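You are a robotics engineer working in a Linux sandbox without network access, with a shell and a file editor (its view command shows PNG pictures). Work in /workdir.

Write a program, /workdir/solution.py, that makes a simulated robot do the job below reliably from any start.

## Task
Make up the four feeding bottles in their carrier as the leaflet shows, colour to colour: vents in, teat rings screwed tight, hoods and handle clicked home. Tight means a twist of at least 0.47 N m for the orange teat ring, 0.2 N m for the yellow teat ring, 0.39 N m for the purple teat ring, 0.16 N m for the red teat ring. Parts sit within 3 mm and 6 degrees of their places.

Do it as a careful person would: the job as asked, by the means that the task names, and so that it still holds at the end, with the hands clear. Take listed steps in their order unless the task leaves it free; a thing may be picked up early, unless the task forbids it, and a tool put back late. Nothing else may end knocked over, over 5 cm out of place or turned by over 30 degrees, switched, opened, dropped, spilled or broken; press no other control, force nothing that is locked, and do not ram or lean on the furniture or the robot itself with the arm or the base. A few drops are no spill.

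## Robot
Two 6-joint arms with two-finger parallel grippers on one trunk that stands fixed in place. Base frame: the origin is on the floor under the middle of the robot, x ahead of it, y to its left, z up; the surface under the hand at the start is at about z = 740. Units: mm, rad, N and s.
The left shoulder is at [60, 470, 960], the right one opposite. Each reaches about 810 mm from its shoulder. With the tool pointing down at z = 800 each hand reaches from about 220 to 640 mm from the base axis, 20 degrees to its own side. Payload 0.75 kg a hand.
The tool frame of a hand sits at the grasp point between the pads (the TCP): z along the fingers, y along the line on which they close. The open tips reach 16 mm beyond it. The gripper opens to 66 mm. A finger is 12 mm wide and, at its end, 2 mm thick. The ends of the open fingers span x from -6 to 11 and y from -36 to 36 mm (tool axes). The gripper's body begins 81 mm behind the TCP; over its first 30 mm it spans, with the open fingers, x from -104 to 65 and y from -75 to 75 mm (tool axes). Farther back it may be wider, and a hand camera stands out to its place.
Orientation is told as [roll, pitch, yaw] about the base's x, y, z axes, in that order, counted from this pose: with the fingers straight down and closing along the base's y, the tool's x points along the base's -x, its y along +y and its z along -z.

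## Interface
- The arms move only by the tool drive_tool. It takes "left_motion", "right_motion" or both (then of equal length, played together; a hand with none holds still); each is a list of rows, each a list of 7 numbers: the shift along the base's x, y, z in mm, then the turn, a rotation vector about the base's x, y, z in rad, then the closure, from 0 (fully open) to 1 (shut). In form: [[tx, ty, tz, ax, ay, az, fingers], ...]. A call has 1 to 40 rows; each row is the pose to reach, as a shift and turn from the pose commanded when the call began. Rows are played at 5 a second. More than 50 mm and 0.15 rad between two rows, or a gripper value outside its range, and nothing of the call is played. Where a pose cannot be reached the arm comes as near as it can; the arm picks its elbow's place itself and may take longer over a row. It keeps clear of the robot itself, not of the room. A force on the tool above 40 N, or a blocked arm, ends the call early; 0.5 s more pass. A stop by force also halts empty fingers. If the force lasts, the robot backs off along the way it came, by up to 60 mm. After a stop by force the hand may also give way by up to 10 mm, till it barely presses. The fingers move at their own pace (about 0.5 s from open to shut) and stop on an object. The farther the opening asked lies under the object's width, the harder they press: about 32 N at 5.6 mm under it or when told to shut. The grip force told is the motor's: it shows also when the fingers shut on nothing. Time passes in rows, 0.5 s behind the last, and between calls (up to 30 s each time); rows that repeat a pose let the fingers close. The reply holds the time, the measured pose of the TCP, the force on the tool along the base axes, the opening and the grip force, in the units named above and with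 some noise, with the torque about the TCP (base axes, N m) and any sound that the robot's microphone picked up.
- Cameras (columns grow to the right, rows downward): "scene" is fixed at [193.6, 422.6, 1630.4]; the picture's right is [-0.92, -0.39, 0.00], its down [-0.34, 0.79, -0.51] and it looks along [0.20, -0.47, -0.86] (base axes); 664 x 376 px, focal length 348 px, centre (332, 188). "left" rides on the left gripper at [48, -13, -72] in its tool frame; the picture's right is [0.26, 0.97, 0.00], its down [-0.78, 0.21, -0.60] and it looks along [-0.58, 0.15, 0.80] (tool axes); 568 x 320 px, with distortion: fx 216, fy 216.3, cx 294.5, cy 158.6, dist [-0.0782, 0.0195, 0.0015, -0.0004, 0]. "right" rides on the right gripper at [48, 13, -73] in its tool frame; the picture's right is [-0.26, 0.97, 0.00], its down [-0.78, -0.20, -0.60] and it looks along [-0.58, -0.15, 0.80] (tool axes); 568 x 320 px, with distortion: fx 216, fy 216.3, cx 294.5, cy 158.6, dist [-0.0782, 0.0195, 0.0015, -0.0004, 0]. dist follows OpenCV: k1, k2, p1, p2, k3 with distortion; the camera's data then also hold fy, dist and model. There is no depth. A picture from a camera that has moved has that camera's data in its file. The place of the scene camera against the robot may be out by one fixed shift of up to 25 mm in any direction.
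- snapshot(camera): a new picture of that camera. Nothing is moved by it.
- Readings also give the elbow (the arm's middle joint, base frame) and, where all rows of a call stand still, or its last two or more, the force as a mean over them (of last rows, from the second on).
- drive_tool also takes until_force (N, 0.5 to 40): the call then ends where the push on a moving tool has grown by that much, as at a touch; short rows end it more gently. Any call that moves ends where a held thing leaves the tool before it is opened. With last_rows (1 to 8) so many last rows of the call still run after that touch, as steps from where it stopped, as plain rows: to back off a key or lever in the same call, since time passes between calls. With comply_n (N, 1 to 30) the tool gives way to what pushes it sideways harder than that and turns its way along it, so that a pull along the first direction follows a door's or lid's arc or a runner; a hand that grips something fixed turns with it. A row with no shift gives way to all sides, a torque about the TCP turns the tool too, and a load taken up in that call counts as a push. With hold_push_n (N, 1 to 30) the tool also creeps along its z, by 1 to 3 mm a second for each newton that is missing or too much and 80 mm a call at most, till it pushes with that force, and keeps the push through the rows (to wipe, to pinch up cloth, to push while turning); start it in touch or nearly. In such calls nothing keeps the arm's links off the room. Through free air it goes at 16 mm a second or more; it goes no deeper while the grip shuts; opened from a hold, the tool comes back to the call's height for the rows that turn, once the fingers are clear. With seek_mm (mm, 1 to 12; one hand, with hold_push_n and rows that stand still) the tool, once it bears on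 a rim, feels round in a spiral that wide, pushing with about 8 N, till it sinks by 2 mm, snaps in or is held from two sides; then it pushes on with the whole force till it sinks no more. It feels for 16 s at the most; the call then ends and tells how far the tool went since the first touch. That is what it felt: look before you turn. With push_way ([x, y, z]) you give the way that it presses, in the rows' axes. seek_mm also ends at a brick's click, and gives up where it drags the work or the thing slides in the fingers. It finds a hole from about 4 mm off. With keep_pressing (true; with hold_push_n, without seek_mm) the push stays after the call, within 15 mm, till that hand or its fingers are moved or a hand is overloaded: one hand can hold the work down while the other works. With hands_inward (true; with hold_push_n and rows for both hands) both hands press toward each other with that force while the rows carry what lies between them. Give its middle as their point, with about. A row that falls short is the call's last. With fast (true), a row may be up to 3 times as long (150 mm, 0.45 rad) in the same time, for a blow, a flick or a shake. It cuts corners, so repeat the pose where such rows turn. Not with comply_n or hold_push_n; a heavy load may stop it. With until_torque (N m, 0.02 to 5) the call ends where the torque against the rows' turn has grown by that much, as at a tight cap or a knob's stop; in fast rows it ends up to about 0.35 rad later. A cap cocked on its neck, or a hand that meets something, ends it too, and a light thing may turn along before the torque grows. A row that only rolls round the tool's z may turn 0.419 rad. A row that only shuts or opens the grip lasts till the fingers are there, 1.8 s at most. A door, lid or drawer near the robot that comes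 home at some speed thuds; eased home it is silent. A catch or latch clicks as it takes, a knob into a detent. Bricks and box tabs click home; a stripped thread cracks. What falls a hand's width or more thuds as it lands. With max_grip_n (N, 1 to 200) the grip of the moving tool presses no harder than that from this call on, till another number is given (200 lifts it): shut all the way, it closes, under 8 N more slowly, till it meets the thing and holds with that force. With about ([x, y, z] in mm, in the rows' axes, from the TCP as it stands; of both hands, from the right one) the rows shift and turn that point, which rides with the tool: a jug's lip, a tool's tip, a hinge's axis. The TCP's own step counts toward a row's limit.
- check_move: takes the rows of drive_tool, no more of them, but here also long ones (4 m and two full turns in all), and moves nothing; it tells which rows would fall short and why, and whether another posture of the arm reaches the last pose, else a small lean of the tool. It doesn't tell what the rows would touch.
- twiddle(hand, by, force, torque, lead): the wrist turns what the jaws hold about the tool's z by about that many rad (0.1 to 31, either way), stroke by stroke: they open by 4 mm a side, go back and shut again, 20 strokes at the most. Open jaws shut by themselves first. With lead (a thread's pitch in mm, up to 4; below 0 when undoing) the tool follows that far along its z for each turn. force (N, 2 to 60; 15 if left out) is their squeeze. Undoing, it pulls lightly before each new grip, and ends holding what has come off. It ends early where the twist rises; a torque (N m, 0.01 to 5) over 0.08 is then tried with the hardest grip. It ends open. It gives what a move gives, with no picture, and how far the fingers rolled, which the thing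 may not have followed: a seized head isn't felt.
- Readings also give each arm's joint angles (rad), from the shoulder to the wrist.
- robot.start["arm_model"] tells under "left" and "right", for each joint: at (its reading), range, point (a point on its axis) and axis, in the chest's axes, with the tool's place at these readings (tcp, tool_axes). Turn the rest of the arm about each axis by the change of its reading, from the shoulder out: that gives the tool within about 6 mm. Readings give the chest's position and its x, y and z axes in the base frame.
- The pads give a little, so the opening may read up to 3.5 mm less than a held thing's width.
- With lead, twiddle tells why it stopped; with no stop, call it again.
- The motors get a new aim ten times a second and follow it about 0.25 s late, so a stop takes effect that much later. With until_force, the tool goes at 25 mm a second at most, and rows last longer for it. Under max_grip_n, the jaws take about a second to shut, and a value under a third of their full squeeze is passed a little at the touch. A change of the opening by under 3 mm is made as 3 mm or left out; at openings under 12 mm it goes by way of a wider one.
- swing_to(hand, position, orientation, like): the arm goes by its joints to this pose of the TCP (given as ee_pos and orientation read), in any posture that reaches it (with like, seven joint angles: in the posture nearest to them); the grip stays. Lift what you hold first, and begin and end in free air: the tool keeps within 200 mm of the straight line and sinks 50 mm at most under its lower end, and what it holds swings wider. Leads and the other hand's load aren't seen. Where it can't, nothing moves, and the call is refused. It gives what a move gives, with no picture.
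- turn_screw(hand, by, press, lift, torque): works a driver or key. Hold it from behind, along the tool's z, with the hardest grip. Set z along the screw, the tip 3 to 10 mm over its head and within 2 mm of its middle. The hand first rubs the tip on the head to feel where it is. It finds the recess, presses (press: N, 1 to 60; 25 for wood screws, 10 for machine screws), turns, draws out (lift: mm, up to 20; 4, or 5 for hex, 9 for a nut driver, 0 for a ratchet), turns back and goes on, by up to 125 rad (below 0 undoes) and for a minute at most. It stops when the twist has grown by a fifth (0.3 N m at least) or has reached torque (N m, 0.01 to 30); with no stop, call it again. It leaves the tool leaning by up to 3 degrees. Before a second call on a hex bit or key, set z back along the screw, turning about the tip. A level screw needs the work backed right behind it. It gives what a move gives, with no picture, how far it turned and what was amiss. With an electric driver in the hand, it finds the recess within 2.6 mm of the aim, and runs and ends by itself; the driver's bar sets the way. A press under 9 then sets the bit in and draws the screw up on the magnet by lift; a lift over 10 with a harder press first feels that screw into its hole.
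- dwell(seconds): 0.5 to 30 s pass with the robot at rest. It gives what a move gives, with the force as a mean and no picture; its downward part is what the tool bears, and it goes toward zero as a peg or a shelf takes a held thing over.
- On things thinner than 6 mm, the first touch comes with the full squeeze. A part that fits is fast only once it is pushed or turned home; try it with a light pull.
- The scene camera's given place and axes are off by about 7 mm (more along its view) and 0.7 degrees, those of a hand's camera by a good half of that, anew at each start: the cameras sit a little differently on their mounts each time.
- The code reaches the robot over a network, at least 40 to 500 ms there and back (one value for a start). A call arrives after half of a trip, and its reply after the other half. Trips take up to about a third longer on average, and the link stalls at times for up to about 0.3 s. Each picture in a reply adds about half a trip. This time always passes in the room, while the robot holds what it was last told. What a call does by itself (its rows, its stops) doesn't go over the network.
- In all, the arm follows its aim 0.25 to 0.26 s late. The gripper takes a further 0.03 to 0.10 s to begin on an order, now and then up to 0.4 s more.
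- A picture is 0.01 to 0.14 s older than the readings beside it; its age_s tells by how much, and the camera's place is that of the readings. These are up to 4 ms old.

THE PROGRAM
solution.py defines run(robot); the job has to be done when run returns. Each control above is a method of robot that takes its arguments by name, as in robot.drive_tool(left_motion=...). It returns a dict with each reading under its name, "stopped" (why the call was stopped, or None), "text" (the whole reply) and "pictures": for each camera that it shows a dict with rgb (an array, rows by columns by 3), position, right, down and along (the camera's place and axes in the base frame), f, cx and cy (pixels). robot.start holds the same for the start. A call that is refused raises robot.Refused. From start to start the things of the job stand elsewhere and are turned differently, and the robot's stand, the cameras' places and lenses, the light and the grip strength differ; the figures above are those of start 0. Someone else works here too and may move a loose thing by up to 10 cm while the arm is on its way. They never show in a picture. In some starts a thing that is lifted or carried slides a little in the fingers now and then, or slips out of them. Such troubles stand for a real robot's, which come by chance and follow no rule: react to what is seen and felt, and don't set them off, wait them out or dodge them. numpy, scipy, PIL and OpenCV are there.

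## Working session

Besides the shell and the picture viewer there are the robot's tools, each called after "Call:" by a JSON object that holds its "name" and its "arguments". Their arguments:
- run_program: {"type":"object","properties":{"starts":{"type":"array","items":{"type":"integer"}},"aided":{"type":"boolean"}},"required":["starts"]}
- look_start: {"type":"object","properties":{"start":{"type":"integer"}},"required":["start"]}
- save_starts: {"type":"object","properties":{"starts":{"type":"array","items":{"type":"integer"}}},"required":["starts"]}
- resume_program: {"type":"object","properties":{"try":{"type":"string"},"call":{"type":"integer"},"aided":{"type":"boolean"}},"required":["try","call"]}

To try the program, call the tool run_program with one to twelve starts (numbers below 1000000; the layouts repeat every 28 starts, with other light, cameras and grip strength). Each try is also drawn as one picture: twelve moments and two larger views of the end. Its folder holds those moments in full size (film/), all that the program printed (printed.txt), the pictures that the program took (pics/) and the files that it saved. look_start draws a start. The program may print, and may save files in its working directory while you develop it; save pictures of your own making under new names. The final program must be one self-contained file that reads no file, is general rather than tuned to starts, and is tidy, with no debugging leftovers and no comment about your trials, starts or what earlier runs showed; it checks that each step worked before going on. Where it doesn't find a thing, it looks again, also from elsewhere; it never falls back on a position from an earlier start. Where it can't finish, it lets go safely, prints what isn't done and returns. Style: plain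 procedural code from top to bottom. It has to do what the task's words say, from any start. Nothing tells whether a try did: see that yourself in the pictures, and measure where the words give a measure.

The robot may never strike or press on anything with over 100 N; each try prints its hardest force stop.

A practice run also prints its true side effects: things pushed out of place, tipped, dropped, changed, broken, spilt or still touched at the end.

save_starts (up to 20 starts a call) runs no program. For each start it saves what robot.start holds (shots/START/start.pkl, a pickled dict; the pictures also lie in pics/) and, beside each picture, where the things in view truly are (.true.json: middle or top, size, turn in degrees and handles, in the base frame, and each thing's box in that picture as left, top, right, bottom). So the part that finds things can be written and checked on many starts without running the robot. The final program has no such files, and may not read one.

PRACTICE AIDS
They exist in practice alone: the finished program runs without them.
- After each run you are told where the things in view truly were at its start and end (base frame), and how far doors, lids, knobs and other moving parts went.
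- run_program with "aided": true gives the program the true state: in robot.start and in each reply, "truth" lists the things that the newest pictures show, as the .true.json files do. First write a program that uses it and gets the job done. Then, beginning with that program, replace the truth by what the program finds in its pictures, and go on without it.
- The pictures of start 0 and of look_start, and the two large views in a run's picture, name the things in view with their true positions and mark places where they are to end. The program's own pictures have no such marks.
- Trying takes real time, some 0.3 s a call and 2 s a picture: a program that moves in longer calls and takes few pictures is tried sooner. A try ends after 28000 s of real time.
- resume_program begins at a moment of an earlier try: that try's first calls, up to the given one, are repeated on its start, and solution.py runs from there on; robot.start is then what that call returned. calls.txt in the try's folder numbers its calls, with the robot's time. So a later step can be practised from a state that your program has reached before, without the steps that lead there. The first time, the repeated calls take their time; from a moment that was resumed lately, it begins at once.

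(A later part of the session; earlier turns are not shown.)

```bash
cd /workdir/dev; cat p5_plan.py p6_motion.py
```

```text
# ---------------------------------------------------------------- room to move

# Balls (x, y, z, radius) in the tool's axes; a finger's y counts from its pad.
FINGER = np.array([(0, 1.2, 14.5, 2), (6.5, 1.2, 14.5, 2), (-1.5, 2.5, 8, 3), (7, 2.5, 8, 3), (-2.5, 4.5, 0, 4.8), (7, 4.5, 0, 4.8),
                   (-4.5, 7.5, -10, 7), (8, 7.5, -10, 7), (-7, 11, -22, 9), (10, 11, -22, 9), (-11, 15, -36, 11), (13, 15, -36, 11),
                   (-13, 16, -52, 13), (14, 16, -52, 13)])
PALM = np.array([(x, y, -87, 20) for x in (-8, 8) for y in range(-60, 61, 24)]
                + [(x, y, z, 17) for x, z in ((-96.5, -110.8), (-78.3, -119.2)) for y in (-10, 10)]
                + [(-52, 0, -120, 16), (-18, 0, -118, 27), (5, 0, -120, 27), (0, 0, -155, 31), (0, 0, -185, 33), (0, 0, -205, 34)])
LENS = np.array([(53, 15, -81, 15), (35, 10, -87, 10)])
LEVERS = np.array([450, 450, 400, 150, 200, 110])
AZIMUTHS = np.radians(np.arange(0, 360, 5))
BACK = 60.0


def solids_of(some):
    rows = [np.zeros((0, 9))]
    for thing in some:
        T = where(thing)
        rows.append(np.c_[apply(T, thing['bulk'][:, :3]), thing['bulk'][:, 3:6] @ T[:3, :3].T, thing['bulk'][:, 6:]])
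    return np.concatenate(rows)


def lining(thing, pose):
    """Balls that line a thing and its riders at a pose."""
    balls = []
    for row in solids_of(family(thing)):
        axes, r = swing(UP, row[3:6]), min(row[6], 8.0)
        around = [heading(a) * (row[6] - r) for a in np.arange(0, 6.28, 0.785 if row[6] > 10 else 7)]
        along = np.linspace(-1, 1, 2 + int(row[7] / 12)) * max(row[7] - 0.7 * r, 0)
        X = np.array([row[:3] + axes @ (out + UP * z) for out in around for z in along])
        balls.append(np.c_[apply(pose @ inverse(where(thing)), X), np.full(len(X), r)])
    return np.concatenate(balls)


def load_balls(hand):
    """The balls of what a hand holds, in the tool's axes."""
    return lining(held_by(hand), held_by(hand)['pose']) if held_by(hand) else np.zeros((0, 4))


def arm_balls(hand, q, opening, load=np.zeros((0, 4))):
    """The balls of the fingers, the hand, its load and the forearm for a list of postures."""
    fingers = FINGER + np.broadcast_to(opening, len(q))[:, None, None] * np.array([0, 0.5, 0, 0])
    rigid = np.concatenate([PALM, LENS * (1, np.sign(S[hand]['mount'][1, 3]), 1, 1), load])
    balls = np.concatenate([fingers, fingers * (1, -1, 1, 1), np.broadcast_to(rigid, (len(q), *rigid.shape))], 1)
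    T = true_tool(hand, q)
    balls[..., :3] = balls[..., :3] @ T[:, :3, :3].transpose(0, 2, 1) + T[:, None, :3, 3]
    elbow, wrist, _ = links(hand, q)
    forearm = wrist[:, None] + np.linspace(0.13, 1, 7)[:, None] * (elbow - wrist)[:, None]
    return np.concatenate([balls, np.concatenate([forearm, np.full((len(q), 7, 1), 35.0)], 2)], 1)


def arm_solids(hand, more=None):
    """The room that an arm takes up now and, with some to spare, in more postures."""
    balls = arm_balls(hand, S[hand]['q'][None], S[hand]['opening'])[0]
    if more is not None:
        balls = np.concatenate([balls, *arm_balls(hand, np.array(more), OPEN) + (0, 0, 0, 25)])
    return np.c_[balls[:, :3], np.tile((0, 0, 1, 0, 0), (len(balls), 1)), balls[:, 3]]


def solids_but(thing=None):
    return solids_of([t for t in S['things'] if thing is None or not among(t, family(thing))])


def gaps(balls, solids):
    """The gap between each ball and the nearest solid."""
    X, r, gap = balls[:, :3], balls[:, 3], np.full(len(balls), 30.0)
    reach = np.hypot(solids[:, 6], solids[:, 7]) + solids[:, 8] + 30
    for row, size in zip(solids, reach):
        near = np.nonzero(np.abs(X[:, 1] - row[1]) < size + r)[0]
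        near = near[np.abs(X[near] - row[:3]).max(1) < size + r[near]]
        if len(near):
            d = X[near] - row[:3]
            along = d @ row[3:6]
            a, b = np.sqrt(np.maximum((d * d).sum(1) - along ** 2, 0)) - row[6], np.abs(along) - row[7]
            distance = np.hypot(np.maximum(a, 0), np.maximum(b, 0)) + np.minimum(np.maximum(a, b), 0) - row[8] - r[near]
            gap[near] = np.minimum(gap[near], distance)
    return gap


def clearance(hand, q, opening, solids, load=np.zeros((0, 4))):
    """For each posture: the least gap to the solids, the table, the leaflet, what may lie beside the work, and the robot's plate."""
    balls = arm_balls(hand, q, opening, load).reshape(-1, 4)
    X = balls[:, :3]
    if 'desk' in S:
        x, y, z = apply(inverse(S['desk']), X).T
        sides = apply(inverse(S['desk']), [t['pose'][:3, 3] for t in S['things'] if t['on'] is None] + [tool(hand)[:3, 3]])[:, 1]
        beside = np.minimum(max(480, sides.max() + 140) - y, y - min(-480, sides.min() - 140))
        room = np.minimum.reduce([X[:, 2] - floor_under(X), 0.85 * (170 + 0.6 * z - x), np.maximum.reduce([beside, z - 110, -200 - x])])
    else:
        room = X[:, 2] - TRAY - 200
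    room = np.minimum(room, np.maximum(X[:, 0] - 205, X[:, 2] - 818))
    return np.minimum(room - balls[:, 3], gaps(balls, solids)).reshape(len(q), -1).min(1)


def strain(q):
    """How awkward a posture is; infinite where it leaves no room for corrections."""
    _, shoulder, elbow, forearm, wrist, roll = np.moveaxis(q, -1, 0)
    good = (shoulder < 1.15) & (elbow > 0.55) & (elbow < 2.85) & (np.abs(forearm) < 2.6) & (np.abs(roll) < 2.8)
    good &= (wrist > -1.7) & (wrist < 2.08) & (np.abs(wrist) > 0.25)
    return np.where(good, 2 * ramp(elbow, 0.9, 0.5) + ramp(np.abs(wrist), 0.6, 0.2) + 0.15 * forearm ** 2 + 0.05 * roll ** 2, np.inf)


def postures(hand, lines):
    """For lines of tool poses: the joint angles along each on the better side of the wrist, and the strain."""
    q = np.array([joints_for(hand, lines, side) for side in (1, -1)])
    cost = np.where(np.abs(q - q[:, :, :1]).max((2, 3)) < 0.9, strain(q).max(2), np.inf)
    return q[cost.argmin(0), np.arange(len(lines))], cost.min(0)


def backed(T, by):
    return shifted(T, -by * T[..., :3, 2])


def lift_for(thing, pose):
    """How far a thing at this pose has to rise to be free of what it stands in."""
    if pose[2, 2] < 0.9:
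        return 45.0
    rows = solids_but(thing)
    around = (np.abs(rows[:, 5]) > 0.9) & (np.linalg.norm(rows[:, :2] - pose[:2, 3], axis=1) < rows[:, 6] + 3)
    return max([25.0, *(rows[around, 2] + rows[around, 7] - pose[2, 3] + 12)])


def rate(hand, thing, pose, tools, wide, width):
    """The cost of taking or leaving a thing at a pose, for each tool pose (in its axes), and the postures of its lines."""
    T, lift = pose @ tools, lift_for(thing, pose)
    lines = np.stack([backed(T, BACK * k / 3) for k in range(4)] + [shifted(T, UP * lift * k / 3) for k in (1, 2, 3)], 1)
    q, cost = postures(hand, lines)
    wide, width = np.broadcast_to(wide, len(T)), np.broadcast_to(width, len(T))
    actual = thing['on'], thing['pose']
    thing['on'], thing['pose'] = None, pose
    with_it, without = solids_but(), solids_but(thing)
    thing['on'], thing['pose'] = actual
    gap = np.full(len(T), 30.0)
    for k in range(7):
        good = np.nonzero(np.isfinite(cost) & (gap > -3))[0]
        if len(good):
            here = clearance(hand, q[good, k], wide[good] if k < 4 else width[good], with_it if k < 4 else without)
            gap[good] = np.minimum(gap[good], here)
    return np.where(gap > -3, cost + 8 * np.exp(-np.maximum(gap, 0) / 3) + 20 * ramp(gap, 0.5, -3), np.inf), q


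def legs(a, b):
    """Postures from a to b, such that no other joint moves while the wrist passes its straight position."""
    if a[4] * b[4] > 0:
        return [b]
    middle = a + (b - a) * a[4] / (a[4] - b[4])
    return [np.r_[middle[:4], np.copysign(0.25, q[4]), middle[5]] for q in (a, b)] + [b]


def route(hand, goal):
    """Postures through which the arm gets to the goal without touching anything; None if there are none."""
    start, held = S[hand]['q'], held_by(hand)
    solids, load = np.concatenate([solids_but(held), arm_solids(OTHER[hand])]), load_balls(hand)
    opening = S[hand]['opening'] if held else max(S[hand]['opening'], OPEN * (1 - S[hand]['closure']))
    ends = np.array([start, goal])
    given = clearance(hand, ends, opening, solids, load) - 1.5
    axis = held['pose'][:3, 2] if held else UP
    level = min(true_tool(hand, ends)[:, 2, :3] @ axis) - 0.45 if held and held['kind'] == 'bottle' else -2
    nodes = [start, goal]
    for q in ends:
        T = true_tool(hand, q)
        inward = unit((S[hand]['shoulder'] - T[:3, 3]) * (1, 1, 0))
        for rise, back in ((50, 0), (100, 0), (170, 0), (80, 50), (170, 80), (260, 120)):
            nodes.append(joints_for(hand, shifted(T, UP * rise + inward * back), q[4]))
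    nodes += [joints_for(hand, grasp_pose(S[hand]['shoulder'] + 330 * heading(S[hand]['sign'] * q[0]) + UP * 130, S[hand]['sign'] * q[0], 0.3), 1)
              for q in ends]
    nodes = nodes[:2] + [q for q in nodes[2:] if np.isfinite(strain(q))]

    def is_free(a, b, margin):
        stops = [a] + legs(a, b)
        q = np.concatenate([np.linspace(a, b, 2 + int(norm((b - a) * LEVERS) / 18)) for a, b in zip(stops, stops[1:])])
        need = np.minimum(margin, (given + 0.2 * np.linalg.norm((q[:, None] - ends) * LEVERS, axis=2)).min(1))
        return (clearance(hand, q, opening, solids, load) >= need).all() and (true_tool(hand, q)[:, 2, :3] @ axis >= level).all()

    def scattered(n):
        """Postures somewhere above the straight way, with a bottle held upright, and others near those known."""
        noise = random.normal(0, 0.3, (2, n, 6)) * (0.5, 0.5, 0.7, 1.5, 1, 2)
        q = start + random.random((n, 1)) * (goal - start) + noise[0]
        T = shifted(true_tool(hand, q), UP * random.uniform(0, 200, (n, 1)))
        if level > 0:
            T[:, :3, :3] = [swing(R @ axis, UP) @ R for R in T[:, :3, :3]]
        q = random.permutation(np.r_[joints_for(hand, T, q[:, 4]), np.array(nodes)[random.integers(len(nodes), size=n)] + noise[1]])
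        return q[np.isfinite(strain(q)) & (true_tool(hand, q)[:, 2, :3] @ axis >= level)]

    random = np.random.default_rng(0)
    for margin, extra in ((20, 0), (18, 25), (10, 30), (4, 10)):
        more = scattered(80)
        nodes += list(more[clearance(hand, more, opening, solids, load) > margin][:extra])
        wrists = np.array(nodes)[:, 4]
        lengths = np.linalg.norm((np.array(nodes)[:, None] - nodes) * LEVERS, axis=2) + 60 + 200 * (np.outer(wrists, wrists) < 0)
        checked = set()
        for _ in range(90):
            distance, before = dijkstra(lengths, indices=1, return_predecessors=True)
            if not np.isfinite(distance[0]):
                break
            path = [0]
            while path[-1] != 1:
                path.append(before[path[-1]])
            for a, b in zip(path, path[1:]):
                if (a, b) not in checked and not is_free(nodes[a], nodes[b], margin):
                    lengths[a, b] = lengths[b, a] = np.inf
                    break
                checked.add((a, b))
            else:
                return [q for a, b in zip(path, path[1:]) for q in legs(nodes[a], nodes[b])]
    return None


def tool_axes(azimuth, tilt, flip=0):
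    """The fingers close level; they point down and, by tilt, toward the azimuth. The camera is behind unless flipped."""
    return rot_z(azimuth) @ rot_y(-np.asarray(tilt)) @ DOWN_TOOL @ rot_z(np.pi * np.asarray(flip))


def grasp_pose(point, azimuth, tilt):
    return frame(point, tool_axes(azimuth, tilt))


def viewpoint(hand, target, distance, direction, others=None):
    """A posture from which the camera has the target in the open part of its picture, about along the direction."""
    azimuth, tilt, flip = (a.ravel() for a in np.meshgrid(AZIMUTHS[::3], np.radians(np.arange(-30, 81, 10)), (0, 1)))
    R, mount = tool_axes(azimuth, tilt, flip), S[hand]['mount']
    ray = mount[:3, :3] @ unit((0, -0.36, 1))
    solids = np.concatenate([solids_but(held_by(hand)), arm_solids(OTHER[hand], others)])
    for scale in (1, 1.25, 1.55):
        q, cost = postures(hand, frame(target - R @ (mount[:3, 3] + scale * distance * ray), R)[:, None])
        q = q[:, 0]
        cost = cost + 6 * np.arccos(np.clip(R @ ray @ unit(direction), -1, 1)) + 0.3 * np.abs(q - S[hand]['q']).sum(1)
        order = np.argsort(cost)[:min(60, np.isfinite(cost).sum())]
        free = order[clearance(hand, q[order], OPEN, solids, load_balls(hand)) > 25] if len(order) else order
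        if len(free):
            return q[free[0]]
    return None


# ---------------------------------------------------------------- moving

STIFFNESS = np.array([43.0, 250.0, 230.0, 40.0, 40.0, 10.0])


def sag(hand, q):
    """How far gravity pulls each joint from its command."""
    upper, fore = np.sin(q[1] + S[hand]['bend']), np.sin(q[1] + q[2])
    out, side, _ = rot_z(-S[hand]['sign'] * q[0]) @ forward(hand, q)[:3, 2]
    return np.array([0, 17.5 * upper + 9.3 * fore + 5.1 * out, 10.4 * fore + 3 * out, 12 * side * fore * S[hand]['sign'], 5 * out, 0]) / 1000


def slack(hand, q):
    """How far friction lets each joint stand behind its command."""
    return np.array([0.0062, 0.004 + 0.44 * abs(sag(hand, q)[1]), 0.0092, 0.0033, 0.003, 0.0048])


def give(hand, q, force):
    """The lead of the command at which the tool presses with a force."""
    here = forward(hand, q)[:3, 3]
    return np.array([(forward(hand, q + step)[:3, 3] - here) @ force for step in np.eye(6) * 1e-3]) / STIFFNESS


def between(A, B, share):
    return nudged(A, twist(A, B) * share)


def track(hand, waypoints, step):
    """Joint readings, one set for each row, that lead the true tool along straight lines through the waypoints."""
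    A, path = tool(hand), [S[hand]['q']]
    for B in waypoints:
        d = twist(A, B)
        n = int(max(1, np.ceil(norm(d[:3]) / step), np.ceil(norm(d[3:]) * CRAD / 0.12)))
        for k in range(1, n + 1):
            path.append(joints_for(hand, between(A, B, k / n), path[-1][4]))
        A = B
    return path[1:]


def aims_for(hand, path):
    """The commands that make the joints follow a path: each leads its joint by the slack."""
    q, aims = S[hand]['q'], []
    lag = np.clip(S[hand]['lag'], -1.6 * slack(hand, q), 1.6 * slack(hand, q))
    for target in path:
        way = np.where(np.abs(target - q) > 0.0012, np.sign(target - q), 0)
        near = np.abs(target - S[hand]['q']) < 0.012
        lag = np.where(way != 0, way * np.maximum(0.9 * slack(hand, target), way * lag * near), lag)
        q = np.where(way != 0, target, q)
        aims.append(q + lag - sag(hand, q))
    return aims


def command(hand):
    arm = S[hand]
    return arm['q'] + arm['lag'] - sag(hand, arm['q'])


def paced(hand, aims):
    """The aims with as many put between them as the rows' limits ask for."""
    rows = [command(hand)]
    for aim in aims:
        start, n = rows[-1], 1
        while True:
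            steps = start + np.linspace(0, 1, n + 1)[:, None] * (aim - start)
            poses = forward(hand, steps)
            d = np.array([twist(A, B) for A, B in zip(poses, poses[1:])])
            only_rolls = np.abs(aim - start)[:5].max() < 1e-6
            if np.linalg.norm(d[:, :3], axis=1).max() < 48 and np.linalg.norm(d[:, 3:], axis=1).max() < (40 if only_rolls else 14.5):
                break
            n += 1
        rows.extend(steps[1:])
    return rows[1:]


def order(control, hand, aim, /, **arguments):
    """Sends a call that leaves a hand's joints commanded to an aim. Tells whether it ran to its end."""
    commands = {OTHER[hand]: command(OTHER[hand]), hand: aim}
    try:
        reply = take_readings(getattr(S['robot'], control)(**arguments))
    except S['robot'].Refused:
        return False
    S['snapped'] |= any(sound in reply['text'].partition('heard:')[2] for sound in ('snap', 'click'))
    done = not reply['stopped'] and 'out of reach' not in reply['text']
    for h in HANDS:
        holding(h)
        known = h != hand or (done and aim is not None)
        S[h]['lag'] = commands[h] - S[h]['q'] + sag(h, S[h]['q']) if known else np.zeros(6)
    return done


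def drive(hand, aims, **options):
    aims = paced(hand, aims)
    for part in (aims[k:k + 40] for k in range(0, len(aims), 40)):
        now = forward(hand, command(hand))
        rows = [[*map(float, twist(now, forward(hand, q)) * np.repeat([1, CRAD], 3)), S[hand]['closure']] for q in part]
        if not order('drive_tool', hand, part[-1], **{hand + '_motion': rows}, **options):
            return False
    return True


def swing_wrist(hand, q):
    aim = q - sag(hand, q)
    T = forward(hand, aim)
    return order('swing_to', hand, aim, hand=hand, position=T[:3, 3].tolist(), like=np.insert(aim, 2, 0).tolist(),
                 orientation=Rotation.from_matrix(T[:3, :3] @ DOWN_TOOL).as_euler('xyz').tolist())


def follow(hand, path, free=True, **options):
    """Leads the joints through postures. In free air each joint that moved is known to trail by its slack."""
    arm = S[hand]
    last = path[-1] - ([arm['q']] + path)[-2]
    done = drive(hand, aims_for(hand, path + path[-1:]), **options)
    if free and done:
        arm['lag'] += 0.4 * (np.abs(last) > 0.006) * (np.sign(last) * slack(hand, arm['q']) - arm['lag'])
    return done


def move(hand, *waypoints, step=25.0, **options):
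    path = track(hand, waypoints, step)
    limits = S[hand]['limits']
    if np.abs(np.diff([S[hand]['q']] + path, axis=0)).max() > 0.7:
        return False
    return follow(hand, [np.clip(q, limits[:, 0] + (0.03, 0.03, 0.25, 0.03, 0.03, 0.03), limits[:, 1] - 0.03) for q in path], **options)


def settle(hand, T, within=0.8, tries=3):
    for _ in range(tries):
        d = twist(tool(hand), T)
        if (norm(d[:3]) < within and norm(d[3:]) < within) or not move(hand, T):
            break


def set_opening(hand, opening):
    """The opening that the fingers take with the next move."""
    S[hand]['closure'] = float(np.clip(1 - opening / OPEN, 0, 1))


def set_grip(hand, opening, **options):
    set_opening(hand, opening)
    return drive(hand, [command(hand)], **options)


def travel(hand, goal):
    """Takes the arm to a posture on a free way."""
    for _ in range(8):
        path = None if goal is None else route(hand, goal)
        if path is None:
            return False
        start = S[hand]['q']
        while path:
            n = next((k for k, q in enumerate(path) if q[4] * S[hand]['q'][4] < 0), len(path))
            done = follow(hand, [q for q in path[:n] for _ in range(2)][:-1]) if n else swing_wrist(hand, path[0])
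            if S['reply']['stopped']:
                return False
            if not done or np.abs(S[hand]['q'] - path[max(n - 1, 0)]).max() > 0.15:
                break
            path = path[max(n, 1):]
        else:
            return True
        if norm(S[hand]['q'] - start) < 0.05:
            break
    return False


def lean_on(hand, q, force, rows=3):
    """Presses with a force on what the tool touches in posture q."""
    start = command(hand)
    aim = q - sag(hand, q) + give(hand, q, force)
    return drive(hand, [start + (aim - start) * min(k / rows, 1) for k in range(1, rows + 3)])


def push_home(hand, T):
    """Presses down ever harder with the tool at this pose, until something is heard to snap in."""
    q = joints_for(hand, T, S[hand]['q'][4])
    for force in (10, 18, 24, 29, 34, 38):
        if S['snapped'] or not lean_on(hand, q, -force * UP):
            break
    lean_on(hand, q, 0 * UP)
    return S['snapped']


def outward(hand, point):
    d = point - S[hand]['shoulder']
    return np.arctan2(d[1], d[0])


def view_from(hand, target, distance, turn, lean):
    """Looks at a point from a distance; the sight line leans away from the shoulder and is turned about the vertical."""
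    direction = heading(outward(hand, target) + turn) * np.sin(lean) - UP * np.cos(lean)
    arrived = travel(hand, viewpoint(hand, np.asarray(target, float), distance, direction))
    if arrived:
        look(hand)
    return arrived
```

```bash
cd /workdir/dev; cat p7_survey.py p8_carry.py
```

```text
# ---------------------------------------------------------------- getting to know the table

def begin(robot):
    start = robot.start
    S.clear()
    S.update(robot=robot, things=[], snapped=False, frictions=[0.12], P=np.diag(np.tile(ARM_SIGMA, 2) ** 2))
    for hand in HANDS:
        S[hand] = make_arm(start, hand)
        S[hand]['mount'] = inverse(read_pose(start, hand)) @ picture_pose(start['pictures'][hand])
    take_readings(start)


def middle_of(kinds, otherwise):
    places = [where(t)[:3, 3] for kind in kinds for t in things(kind) if not t['lost']]
    return np.r_[np.mean(places, 0)[:2] if places else otherwise, TRAY + 30]


def missing(kinds):
    return [kind for colour in COLOURS + (None,) for kind in wanted_kinds(colour) if kind in kinds]


def add_tray(side, kinds):
    """Lays a tray under the rows of parts that stand on it."""
    rows = [np.array([where(t)[:3, 3] for t in things(kind)]) for kind in kinds]
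    along = np.linalg.svd(np.concatenate([row - row.mean(0) for row in rows]))[2][0]
    R = rot_z(np.arctan2(-along[0] * np.sign(along[1]), abs(along[1])))
    middle = np.mean([row.mean(0) - R[:, 0] * ROWS[kind] for row, kind in zip(rows, kinds)], 0)
    return add_thing('tray', side, frame((*middle[:2], TRAY), R), np.zeros(6))


def survey():
    """Finds the parts, and with them the errors of both arms."""
    groups = {'left': ('bottle', 'vent'), 'right': ('ring', 'hood', 'handle')}
    for sweep in range(4):
        for hand in HANDS[::-1]:
            side = S[hand]['shoulder'][1] / abs(S[hand]['shoulder'][1])
            if sweep and not missing(groups[hand] + ('socket',)):
                continue
            wander = np.random.default_rng(sweep).uniform(-1, 1, 3) * (sweep > 0)
            for kinds, y, turn, lean in ((groups[hand], 280, 0.0, 0.4), (groups[hand], 280, 0.8, 0.55), (groups[hand], 280, -0.8, 0.3),
                                         (('carrier',), 20, -0.4, 0.5), (('carrier',), 20, 0.5, 0.8), (groups[hand], 280, 0.2, 0.75)):
                target = middle_of(kinds, (450, side * y + 20)) + 60 * wander * (1, 1, 0)
                view_from(hand, target, 360, side * turn + wander[2], lean)
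        if not missing(set(RESTS) - {'vent'}):
            break
    else:
        return False
    trays = [where(add_tray('left', ('bottle',))), where(add_tray('right', ('ring', 'hood')))]
    across = trays[0][:3, 3] - trays[1][:3, 3]
    S['desk'] = frame((*where(the('carrier'))[:2, 3], TRAY), rot_z(np.arctan2(-across[0], across[1]) + 0.05))
    return True


def nearer_hand(point):
    return min(HANDS, key=lambda hand: norm(S[hand]['shoulder'] - point))


def rest(hand):
    """Takes a hand up and to its own side."""
    shoulder = S[hand]['shoulder']
    inward = -0.35 * np.sign(shoulder[1])
    return travel(hand, joints_for(hand, grasp_pose(shoulder + 290 * heading(inward) + UP * 110, inward, 0.25), 1))


def search(found, near):
    """Looks round a point and then over the whole table, till found() says that it is enough."""
    sweep = [apply(S['desk'], (x, y, 20)) for x in (-20, 130, -110) for y in (0, 220, -220, 440, -440)]
    stops = [(near, turn, lean) for turn, lean in ((0, 0.3), (1.0, 0.6), (-1.0, 0.6))]
    stops += [(point, turn, 0.35) for turn in (0, 1.2) for point in sorted(sweep, key=lambda p: norm(p - near))]
    for point, turn, lean in stops:
        if found():
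            break
        hand = nearer_hand(point)
        if norm(tool(OTHER[hand])[:3, 3] - point) < 300:
            rest(OTHER[hand])
        view_from(hand, np.r_[point[:2], TRAY + 40], 320, turn, lean)
    return found()


# ---------------------------------------------------------------- taking and placing

# Grips: height on the thing's axis, depth beyond the TCP, width there, opening beforehand, tilts of the hand in degrees.
GRIPS = {'bottle': [(74, 3, 49.6, 66, [88]), (106, 10, 36, 58, range(0, 61, 10)), (70, 4, 49.6, 66, range(0, 61, 15))],
         'capped': [(74, 3, 49.6, 66, [88]), (106, 10, 47, 66, range(0, 61, 10)), (70, 4, 49.6, 66, range(30, 61, 15))],
         'vent': [(73, 8, 35.8, 52, range(0, 101, 10)), (48, 11, 10, 23, [60, 80, 100]), (28, 12, 10, 23, [80, 100])],
         'ring': [(7, 12, 47, 64, range(0, 101, 10))],
         'hood': [(14, 8, 43, 60, range(0, 131, 10))],
         'handle': [(187, 8, 16, 40, range(0, 71, 10)), (162, 11, 14, 36, [50, 60, 75, 90]), (100, 11, 14, 36, [75, 90])]}
LEEWAY = {'bottle': (3.5, 4, 0), 'vent': (3.5, 7, 0), 'ring': (3, 5, 0), 'hood': (3, 8, 6), 'handle': (5, 6, 6)}


def grips_of(thing):
    """Rows of: height, depth, width, opening, tilt, flip."""
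    kind = 'capped' if thing['kind'] == 'bottle' and any(t['kind'] == 'ring' for t in riders(thing)) else thing['kind']
    return np.array([(*grip[:4], np.radians(tilt), flip) for grip in GRIPS[kind] for tilt in grip[4] for flip in (0, 1) if tilt or not flip])


def grip_poses(thing):
    """The tool's pose in the thing's axes, for each grip and azimuth."""
    height, depth, _, _, tilt, flip = grips_of(thing).T[..., None]
    R = tool_axes(AZIMUTHS, tilt, flip)
    pad = 0.0 if thing['kind'] == 'ring' else 3.0
    return frame(UP * height[..., None] - pad * R[..., 0] - depth[..., None] * R[..., 2], R)


def grip_costs(hand, thing, pose):
    """The cost of taking or leaving the thing at a pose, for each grip and azimuth."""
    grips, tools = grips_of(thing), grip_poses(thing)
    if norm(pose[:3, 3] - S[hand]['shoulder']) > 900:
        return np.full(tools.shape[:2], np.inf)
    wide, width = (np.repeat(grips[:, k], len(AZIMUTHS)) for k in (3, 2))
    cost = rate(hand, thing, pose, tools.reshape(-1, 4, 4), wide, width)[0].reshape(tools.shape[:2])
    T = pose @ tools
    cost = cost + 0.8 * np.arccos(np.clip(-T[..., 2, 2], -1, 1)) + 12 * np.abs(T[..., 2, 1]) * (pose[2, 2] < 0.9)
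    if thing['kind'] == 'handle':
        cost[(grips[:, :1] > 180) & (np.abs(np.sin(AZIMUTHS)) > 0.01)] = np.inf
    return cost


def leaving_costs(hand, thing, pose):
    """The same for a place where the thing may be turned as suits the arm."""
    cost = grip_costs(hand, thing, pose)
    if thing['kind'] == 'handle':
        return np.minimum(cost, np.roll(cost, len(AZIMUTHS) // 2, 1))
    return np.broadcast_to(cost.min(1, keepdims=True), cost.shape)


def spots_for(thing, lying):
    """Free places on and between the trays where a thing can stand, or lie, while it is gripped anew."""
    tilt, height = next(rest for rest in RESTS[thing['kind']] if (0 < rest[0] < 3) == lying)
    if not lying and thing['kind'] in ('vent', 'handle'):
        return []
    left, right = where(the('tray', 'left')), where(the('tray', 'right'))
    points = [apply(left, (50, y, 0)) for y in (0, -70, 70)] + [apply(right, (-20, y, 0)) for y in (0, 70, -70)]
    if not lying:
        points += [apply(left, (x, y, 0)) for x in (0, 50) for y in (-105, 105)] + [apply(right, (x, y, 0)) for x in (-62, 20) for y in (99, 33, -33)]
        points += [share * apply(left, (x, -140, 0)) + (1 - share) * apply(right, (x, 140, 0)) for share in (0.15, 0.85, 0.3, 0.7, 0.5) for x in (-75, 0)]
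    solids, spots = solids_but(thing), []
    for point, yaw in product(points, np.arange(0, 6.28, 0.785 if lying else 7)):
        R = rot_z(yaw) @ rot_y(tilt)
        spot = frame(np.r_[point[:2] - R[:2, 2] * thing['bulk'][-1, 2] / 2, floor_under(point) + height], R)
        if gaps(lining(thing, spot), solids).min() > 6 and norm(twist(where(thing), spot)[:3]) > 30:
            spots.append(spot)
    return spots


def holding(hand):
    """Whether the fingers still have the thing; if not, it counts as lost below the hand."""
    thing = held_by(hand)
    if thing is not None and S[hand]['opening'] < thing['width'] - 7:
        pose = where(thing)
        put(thing, None, frame((*pose[:2, 3], TRAY)), standing(30))
        thing['lost'] = True
        if not any(t['kind'] == 'ring' and t['home'] for t in riders(thing)):
            for part in riders(thing):
                part['home'] = False
    return held_by(hand) is not None


def in_the_way(other, lines):
    return clearance(other, S[other]['q'][None], OPEN, arm_solids(OTHER[other], lines))[0] < 5


def approach(hand, goal, lines):
    """Takes an arm to a posture, the other one out of its way and clear of the postures that will follow."""
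    if in_the_way(OTHER[hand], lines):
        rest(OTHER[hand])
    return travel(hand, goal) or (not S['reply']['stopped'] and rest(OTHER[hand]) and travel(hand, goal))


def watch(hand, point, lines):
    """Takes an empty hand to where its camera sees a point, clear of the other arm's postures."""
    Y = apply(inverse(true_camera(hand, S[hand]['q'])), point)
    if not (held_by(hand) or norm(Y) < 480 and abs(Y[0]) < 0.6 * Y[2] and -0.62 < Y[1] / Y[2] < -0.15):
        travel(hand, viewpoint(hand, point, 370, heading(outward(hand, point)) * 0.81 - UP * 0.58, lines))


def pick(hand, thing, grip, azimuth):
    """Takes a thing with one of its grips and lifts it free."""
    height, _, width, wide = grips_of(thing)[grip, :4]
    G = grip_poses(thing)[grip, azimuth]
    planned = where(thing)
    lines = rate(hand, thing, planned, G[None], wide, width)[1][0]
    set_opening(hand, wide)
    if not approach(hand, lines[3], lines[[0, 3, 6]]):
        return False
    for back in (BACK, 22):
        loosen(thing, doubt(thing, 3 if back == BACK else 1))
        look(hand)
        if thing['lost'] or norm(twist(planned @ G, where(thing) @ G)[:3]) > 12:
            move(hand, backed(tool(hand), BACK - back))
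            return False
        T = backed(where(thing) @ G, 22 * (back == BACK))
        if not move(hand, T, step=20):
            return False
        settle(hand, T, 1.0, 2)
    lift, before = lift_for(thing, where(thing)), where(thing)
    set_grip(hand, 0)
    if abs(S[hand]['opening'] - width + 1.5) > 5:
        set_grip(hand, wide)
        move(hand, backed(tool(hand), BACK))
        loosen(thing, doubt(thing, 10))
        look(hand)
        return False
    pose = inverse(tool(hand)) @ before
    point, axis = apply(pose, UP * height), pose[:3, 2]
    R = swing(axis, axis * (1, 0, 1)) @ pose[:3, :3]
    if thing['on'] is not None:
        loosen(root_of(thing), doubt(root_of(thing), 1.5))
    put(thing, hand, tool(hand) @ frame(point * (1, 0, 1) - R[:, 2] * height, R), IN_HAND * 0.6)
    thing.update(grip=(grip, azimuth), width=width, wide=wide, home=False)
    move(hand, shifted(tool(hand), UP * lift), step=12)
    if holding(hand):
        look(hand)
    return holding(hand)


def root_of(thing):
    return root_of(thing['on']) if isinstance(thing['on'], dict) else thing


def let_go(hand, on, pose, sigma):
    thing = held_by(hand)
    set_grip(hand, thing['wide'])
    put(thing, on, pose, sigma)
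    move(hand, backed(tool(hand), BACK), step=15)


def hover(hand, on, seat):
    """Brings the held thing over its seat. Gives the tool's pose as a function of the thing's height over the seat."""
    thing, goal = held_by(hand), base_pose(on) @ seat
    turns = frame(R=rot_z(np.array([0, np.pi]) if thing['kind'] == 'handle' else AZIMUTHS))
    cost, lines = rate(hand, thing, goal, turns @ inverse(thing['pose']), thing['wide'], thing['width'])
    k = (cost + 0.2 * np.abs(lines[:, 0] - S[hand]['q']).sum(1)).argmin()
    if not (np.isfinite(cost[k]) and approach(hand, lines[k, 6], lines[k, [0, 3, 6]]) and holding(hand)):
        return None
    if on is not None:
        watch(OTHER[hand], goal[:3, 3] + UP * 50, lines[k, [0, 3, 6]])
    return lambda height: shifted(base_pose(on) @ seat @ turns[k], UP * height) @ inverse(thing['pose'])


def aim_at(hand, aim, height, on):
    """Looks with both hands and sets the held thing right at a height over its seat."""
    thing = held_by(hand)
    loosen(thing, IN_HAND * 0.7)
    loosen(root_of(on), doubt(root_of(on), 1.5))
    for _ in range(3):
        look(OTHER[hand])
        look(hand)
        off = twist(tool(hand), aim(height))
        if root_of(on)['lost'] or not holding(hand) or norm(off[:3]) > 30:
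            return False
        settle(hand, aim(height))
        if norm(off[:2]) < 3 and norm(off[3:5]) < 2:
            break
    return holding(hand)


def lower(hand, aim, height, step=6):
    """Lowers the held thing; tells whether it got there."""
    moved = move(hand, aim(height), step=step, free=False)
    return moved and tool(hand)[2, 3] - aim(height)[2, 3] < 4.5


def place(hand, on, seat):
    """Puts the held thing on a seat, which is given in the axes of the thing that it goes on, or on a free spot."""
    thing = held_by(hand)
    entry = lift_for(thing, base_pose(on) @ seat) - 12
    last = {'vent': 9.0, 'hood': 4.0, 'handle': 3.0}.get(thing['kind'], -0.5) if on else -0.5
    aim = hover(hand, on, seat)
    if aim is None:
        return False
    S['snapped'] = False
    for _ in range(3):
        if on is None:
            look(hand)
            settle(hand, aim(entry + 6), 1.2, 2)
        elif not aim_at(hand, aim, entry + 7, on):
            return False
        if lower(hand, aim, max(entry - 9, last)) and holding(hand) and lower(hand, aim, last, 10):
            if not holding(hand):
                return False
            settle(hand, aim(last), 1.5, 1)
            if on is not None and thing['kind'] in ('hood', 'handle'):
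                thing['home'] = push_home(hand, aim(1))
            pose = aim(0) @ thing['pose']
            if on is None:
                let_go(hand, None, shifted(pose, (where(thing) - pose)[:3, 3] * (1, 1, 0)), np.zeros(6))
            else:
                let_go(hand, on, pose, np.array([1.0, 1.0, 2.0, 2.0, 2.0, 0]))
            loosen(root_of(thing), doubt(root_of(thing), 2))
            return True
        move(hand, aim(entry + 10), step=12)
        if not holding(hand):
            return False
    return False


def best_grip(costs):
    """The cost, hand, grip and azimuth of the cheapest entry."""
    return min(((cost.min(), hand, *np.unravel_index(cost.argmin(), cost.shape)) for hand, cost in costs.items()), key=lambda o: o[0])


def best_detour(thing, first, wanted):
    """The cheapest way by a spot: its cost, the first hand, grip and azimuth, and the spot."""
    best = (np.inf,)
    for lying in (False, True):
        for spot in spots_for(thing, lying):
            if best[0] < (12 if lying else 6):
                break
            there = {hand: leaving_costs(hand, thing, spot) for hand in HANDS}
            onward = best_grip({hand: there[hand] + wanted[hand] for hand in HANDS})[0]
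            cost, *how = best_grip({hand: there[hand] + first[hand] for hand in HANDS})
            best = min(best, (cost + min(onward, 40 + 20 * lying) + 3 + 3 * lying, *how, spot), key=lambda o: o[0])
    return best


def take(thing, wanted):
    """Gets a thing into a hand with a grip for which wanted(hand) tells a finite cost; gives that hand."""
    refused = {hand: np.zeros(grip_poses(thing).shape[:2]) for hand in HANDS}
    for _ in range(8):
        if thing['on'] in HANDS:
            holding(thing['on'])
        if thing['lost'] and not search(lambda: not thing['lost'], where(thing)[:3, 3]):
            return None
        onward = {hand: wanted(hand) for hand in HANDS}
        if thing['on'] in HANDS:
            first = {hand: refused[hand] + np.inf for hand in HANDS}
            first[thing['on']][thing['grip']] = 0
        else:
            first = {hand: grip_costs(hand, thing, where(thing)) + refused[hand] + (np.inf if held_by(hand) else 0) for hand in HANDS}
        plan = (*best_grip({hand: first[hand] + onward[hand] for hand in HANDS}), None)
        if plan[0] > 9 and not (thing['on'] in HANDS and np.isfinite(plan[0])):
            plan = min(plan, best_detour(thing, first, onward), key=lambda o: o[0])
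        if not np.isfinite(plan[0]):
            return None
        _, hand, grip, azimuth, spot = plan
        if thing['on'] != hand and not pick(hand, thing, grip, azimuth):
            refused[hand][grip, np.arange(azimuth - 2, azimuth + 3) % len(AZIMUTHS)] += 1
        elif spot is None:
            return hand
        elif place(hand, None, spot):
            look(hand)
    return None


def confirm(thing, seat, hand):
    """Looks whether a thing sits on its seat; if not, it counts as loose."""
    seen = 0
    for k, (viewer, turn) in enumerate(((hand, None), (OTHER[hand], None), (hand, 0.0), (hand, 1.0), (hand, -1.0))):
        if turn is None:
            look(viewer)
        elif not view_from(viewer, apply(where(thing), UP * thing['bulk'][-1, 2]), 220, turn, 0.7):
            continue
        seen += thing['support'] > 0.5
        if seen and k > 0:
            break
    shift, tilt, proud = LEEWAY[thing['kind']]
    top = UP * thing['bulk'][-1, 2]
    if seen and norm((apply(thing['pose'], top) - apply(seat, top))[:2]) < shift + 1.5 and -shift < thing['pose'][2, 3] - seat[2, 3] < shift + proud \
            and np.degrees(angle(thing['pose'][:3, 2], seat[:3, 2])) < tilt:
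        pose = frame(seat[:3, 3] + UP * np.clip(thing['pose'][2, 3] - seat[2, 3], 0, proud), swing(thing['pose'][:3, 2], seat[:3, 2]) @ thing['pose'][:3, :3])
        put(thing, thing['on'], base_pose(thing['on']) @ pose, standing(0.7))
        thing['home'] |= thing['kind'] in ('bottle', 'vent')
        return True
    put(thing, None, where(thing), np.array([4, 4, 3, 5, 5, 0]))
    thing.update(lost=not seen, home=False)
    return False


def put_down(hand):
    """Stands or lays what a hand holds on a free spot."""
    thing = held_by(hand)
    for lying in (False, True):
        for spot in spots_for(thing, lying) if holding(hand) else []:
            if holding(hand) and leaving_costs(hand, thing, spot)[thing['grip']] < 8 and place(hand, None, spot):
                look(hand)
    return held_by(hand) is None


def bring(thing, on, seat):
    """Takes a thing from wherever it is and seats it."""
    for _ in range(5):
        if root_of(on)['lost'] and not search(lambda: not root_of(on)['lost'], where(on)[:3, 3]):
            return False
        hand = take(thing, lambda hand: leaving_costs(hand, thing, where(on) @ seat))
        if hand is None:
            return False
        if place(hand, on, seat) and confirm(thing, seat, hand):
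            return True
    return False
```

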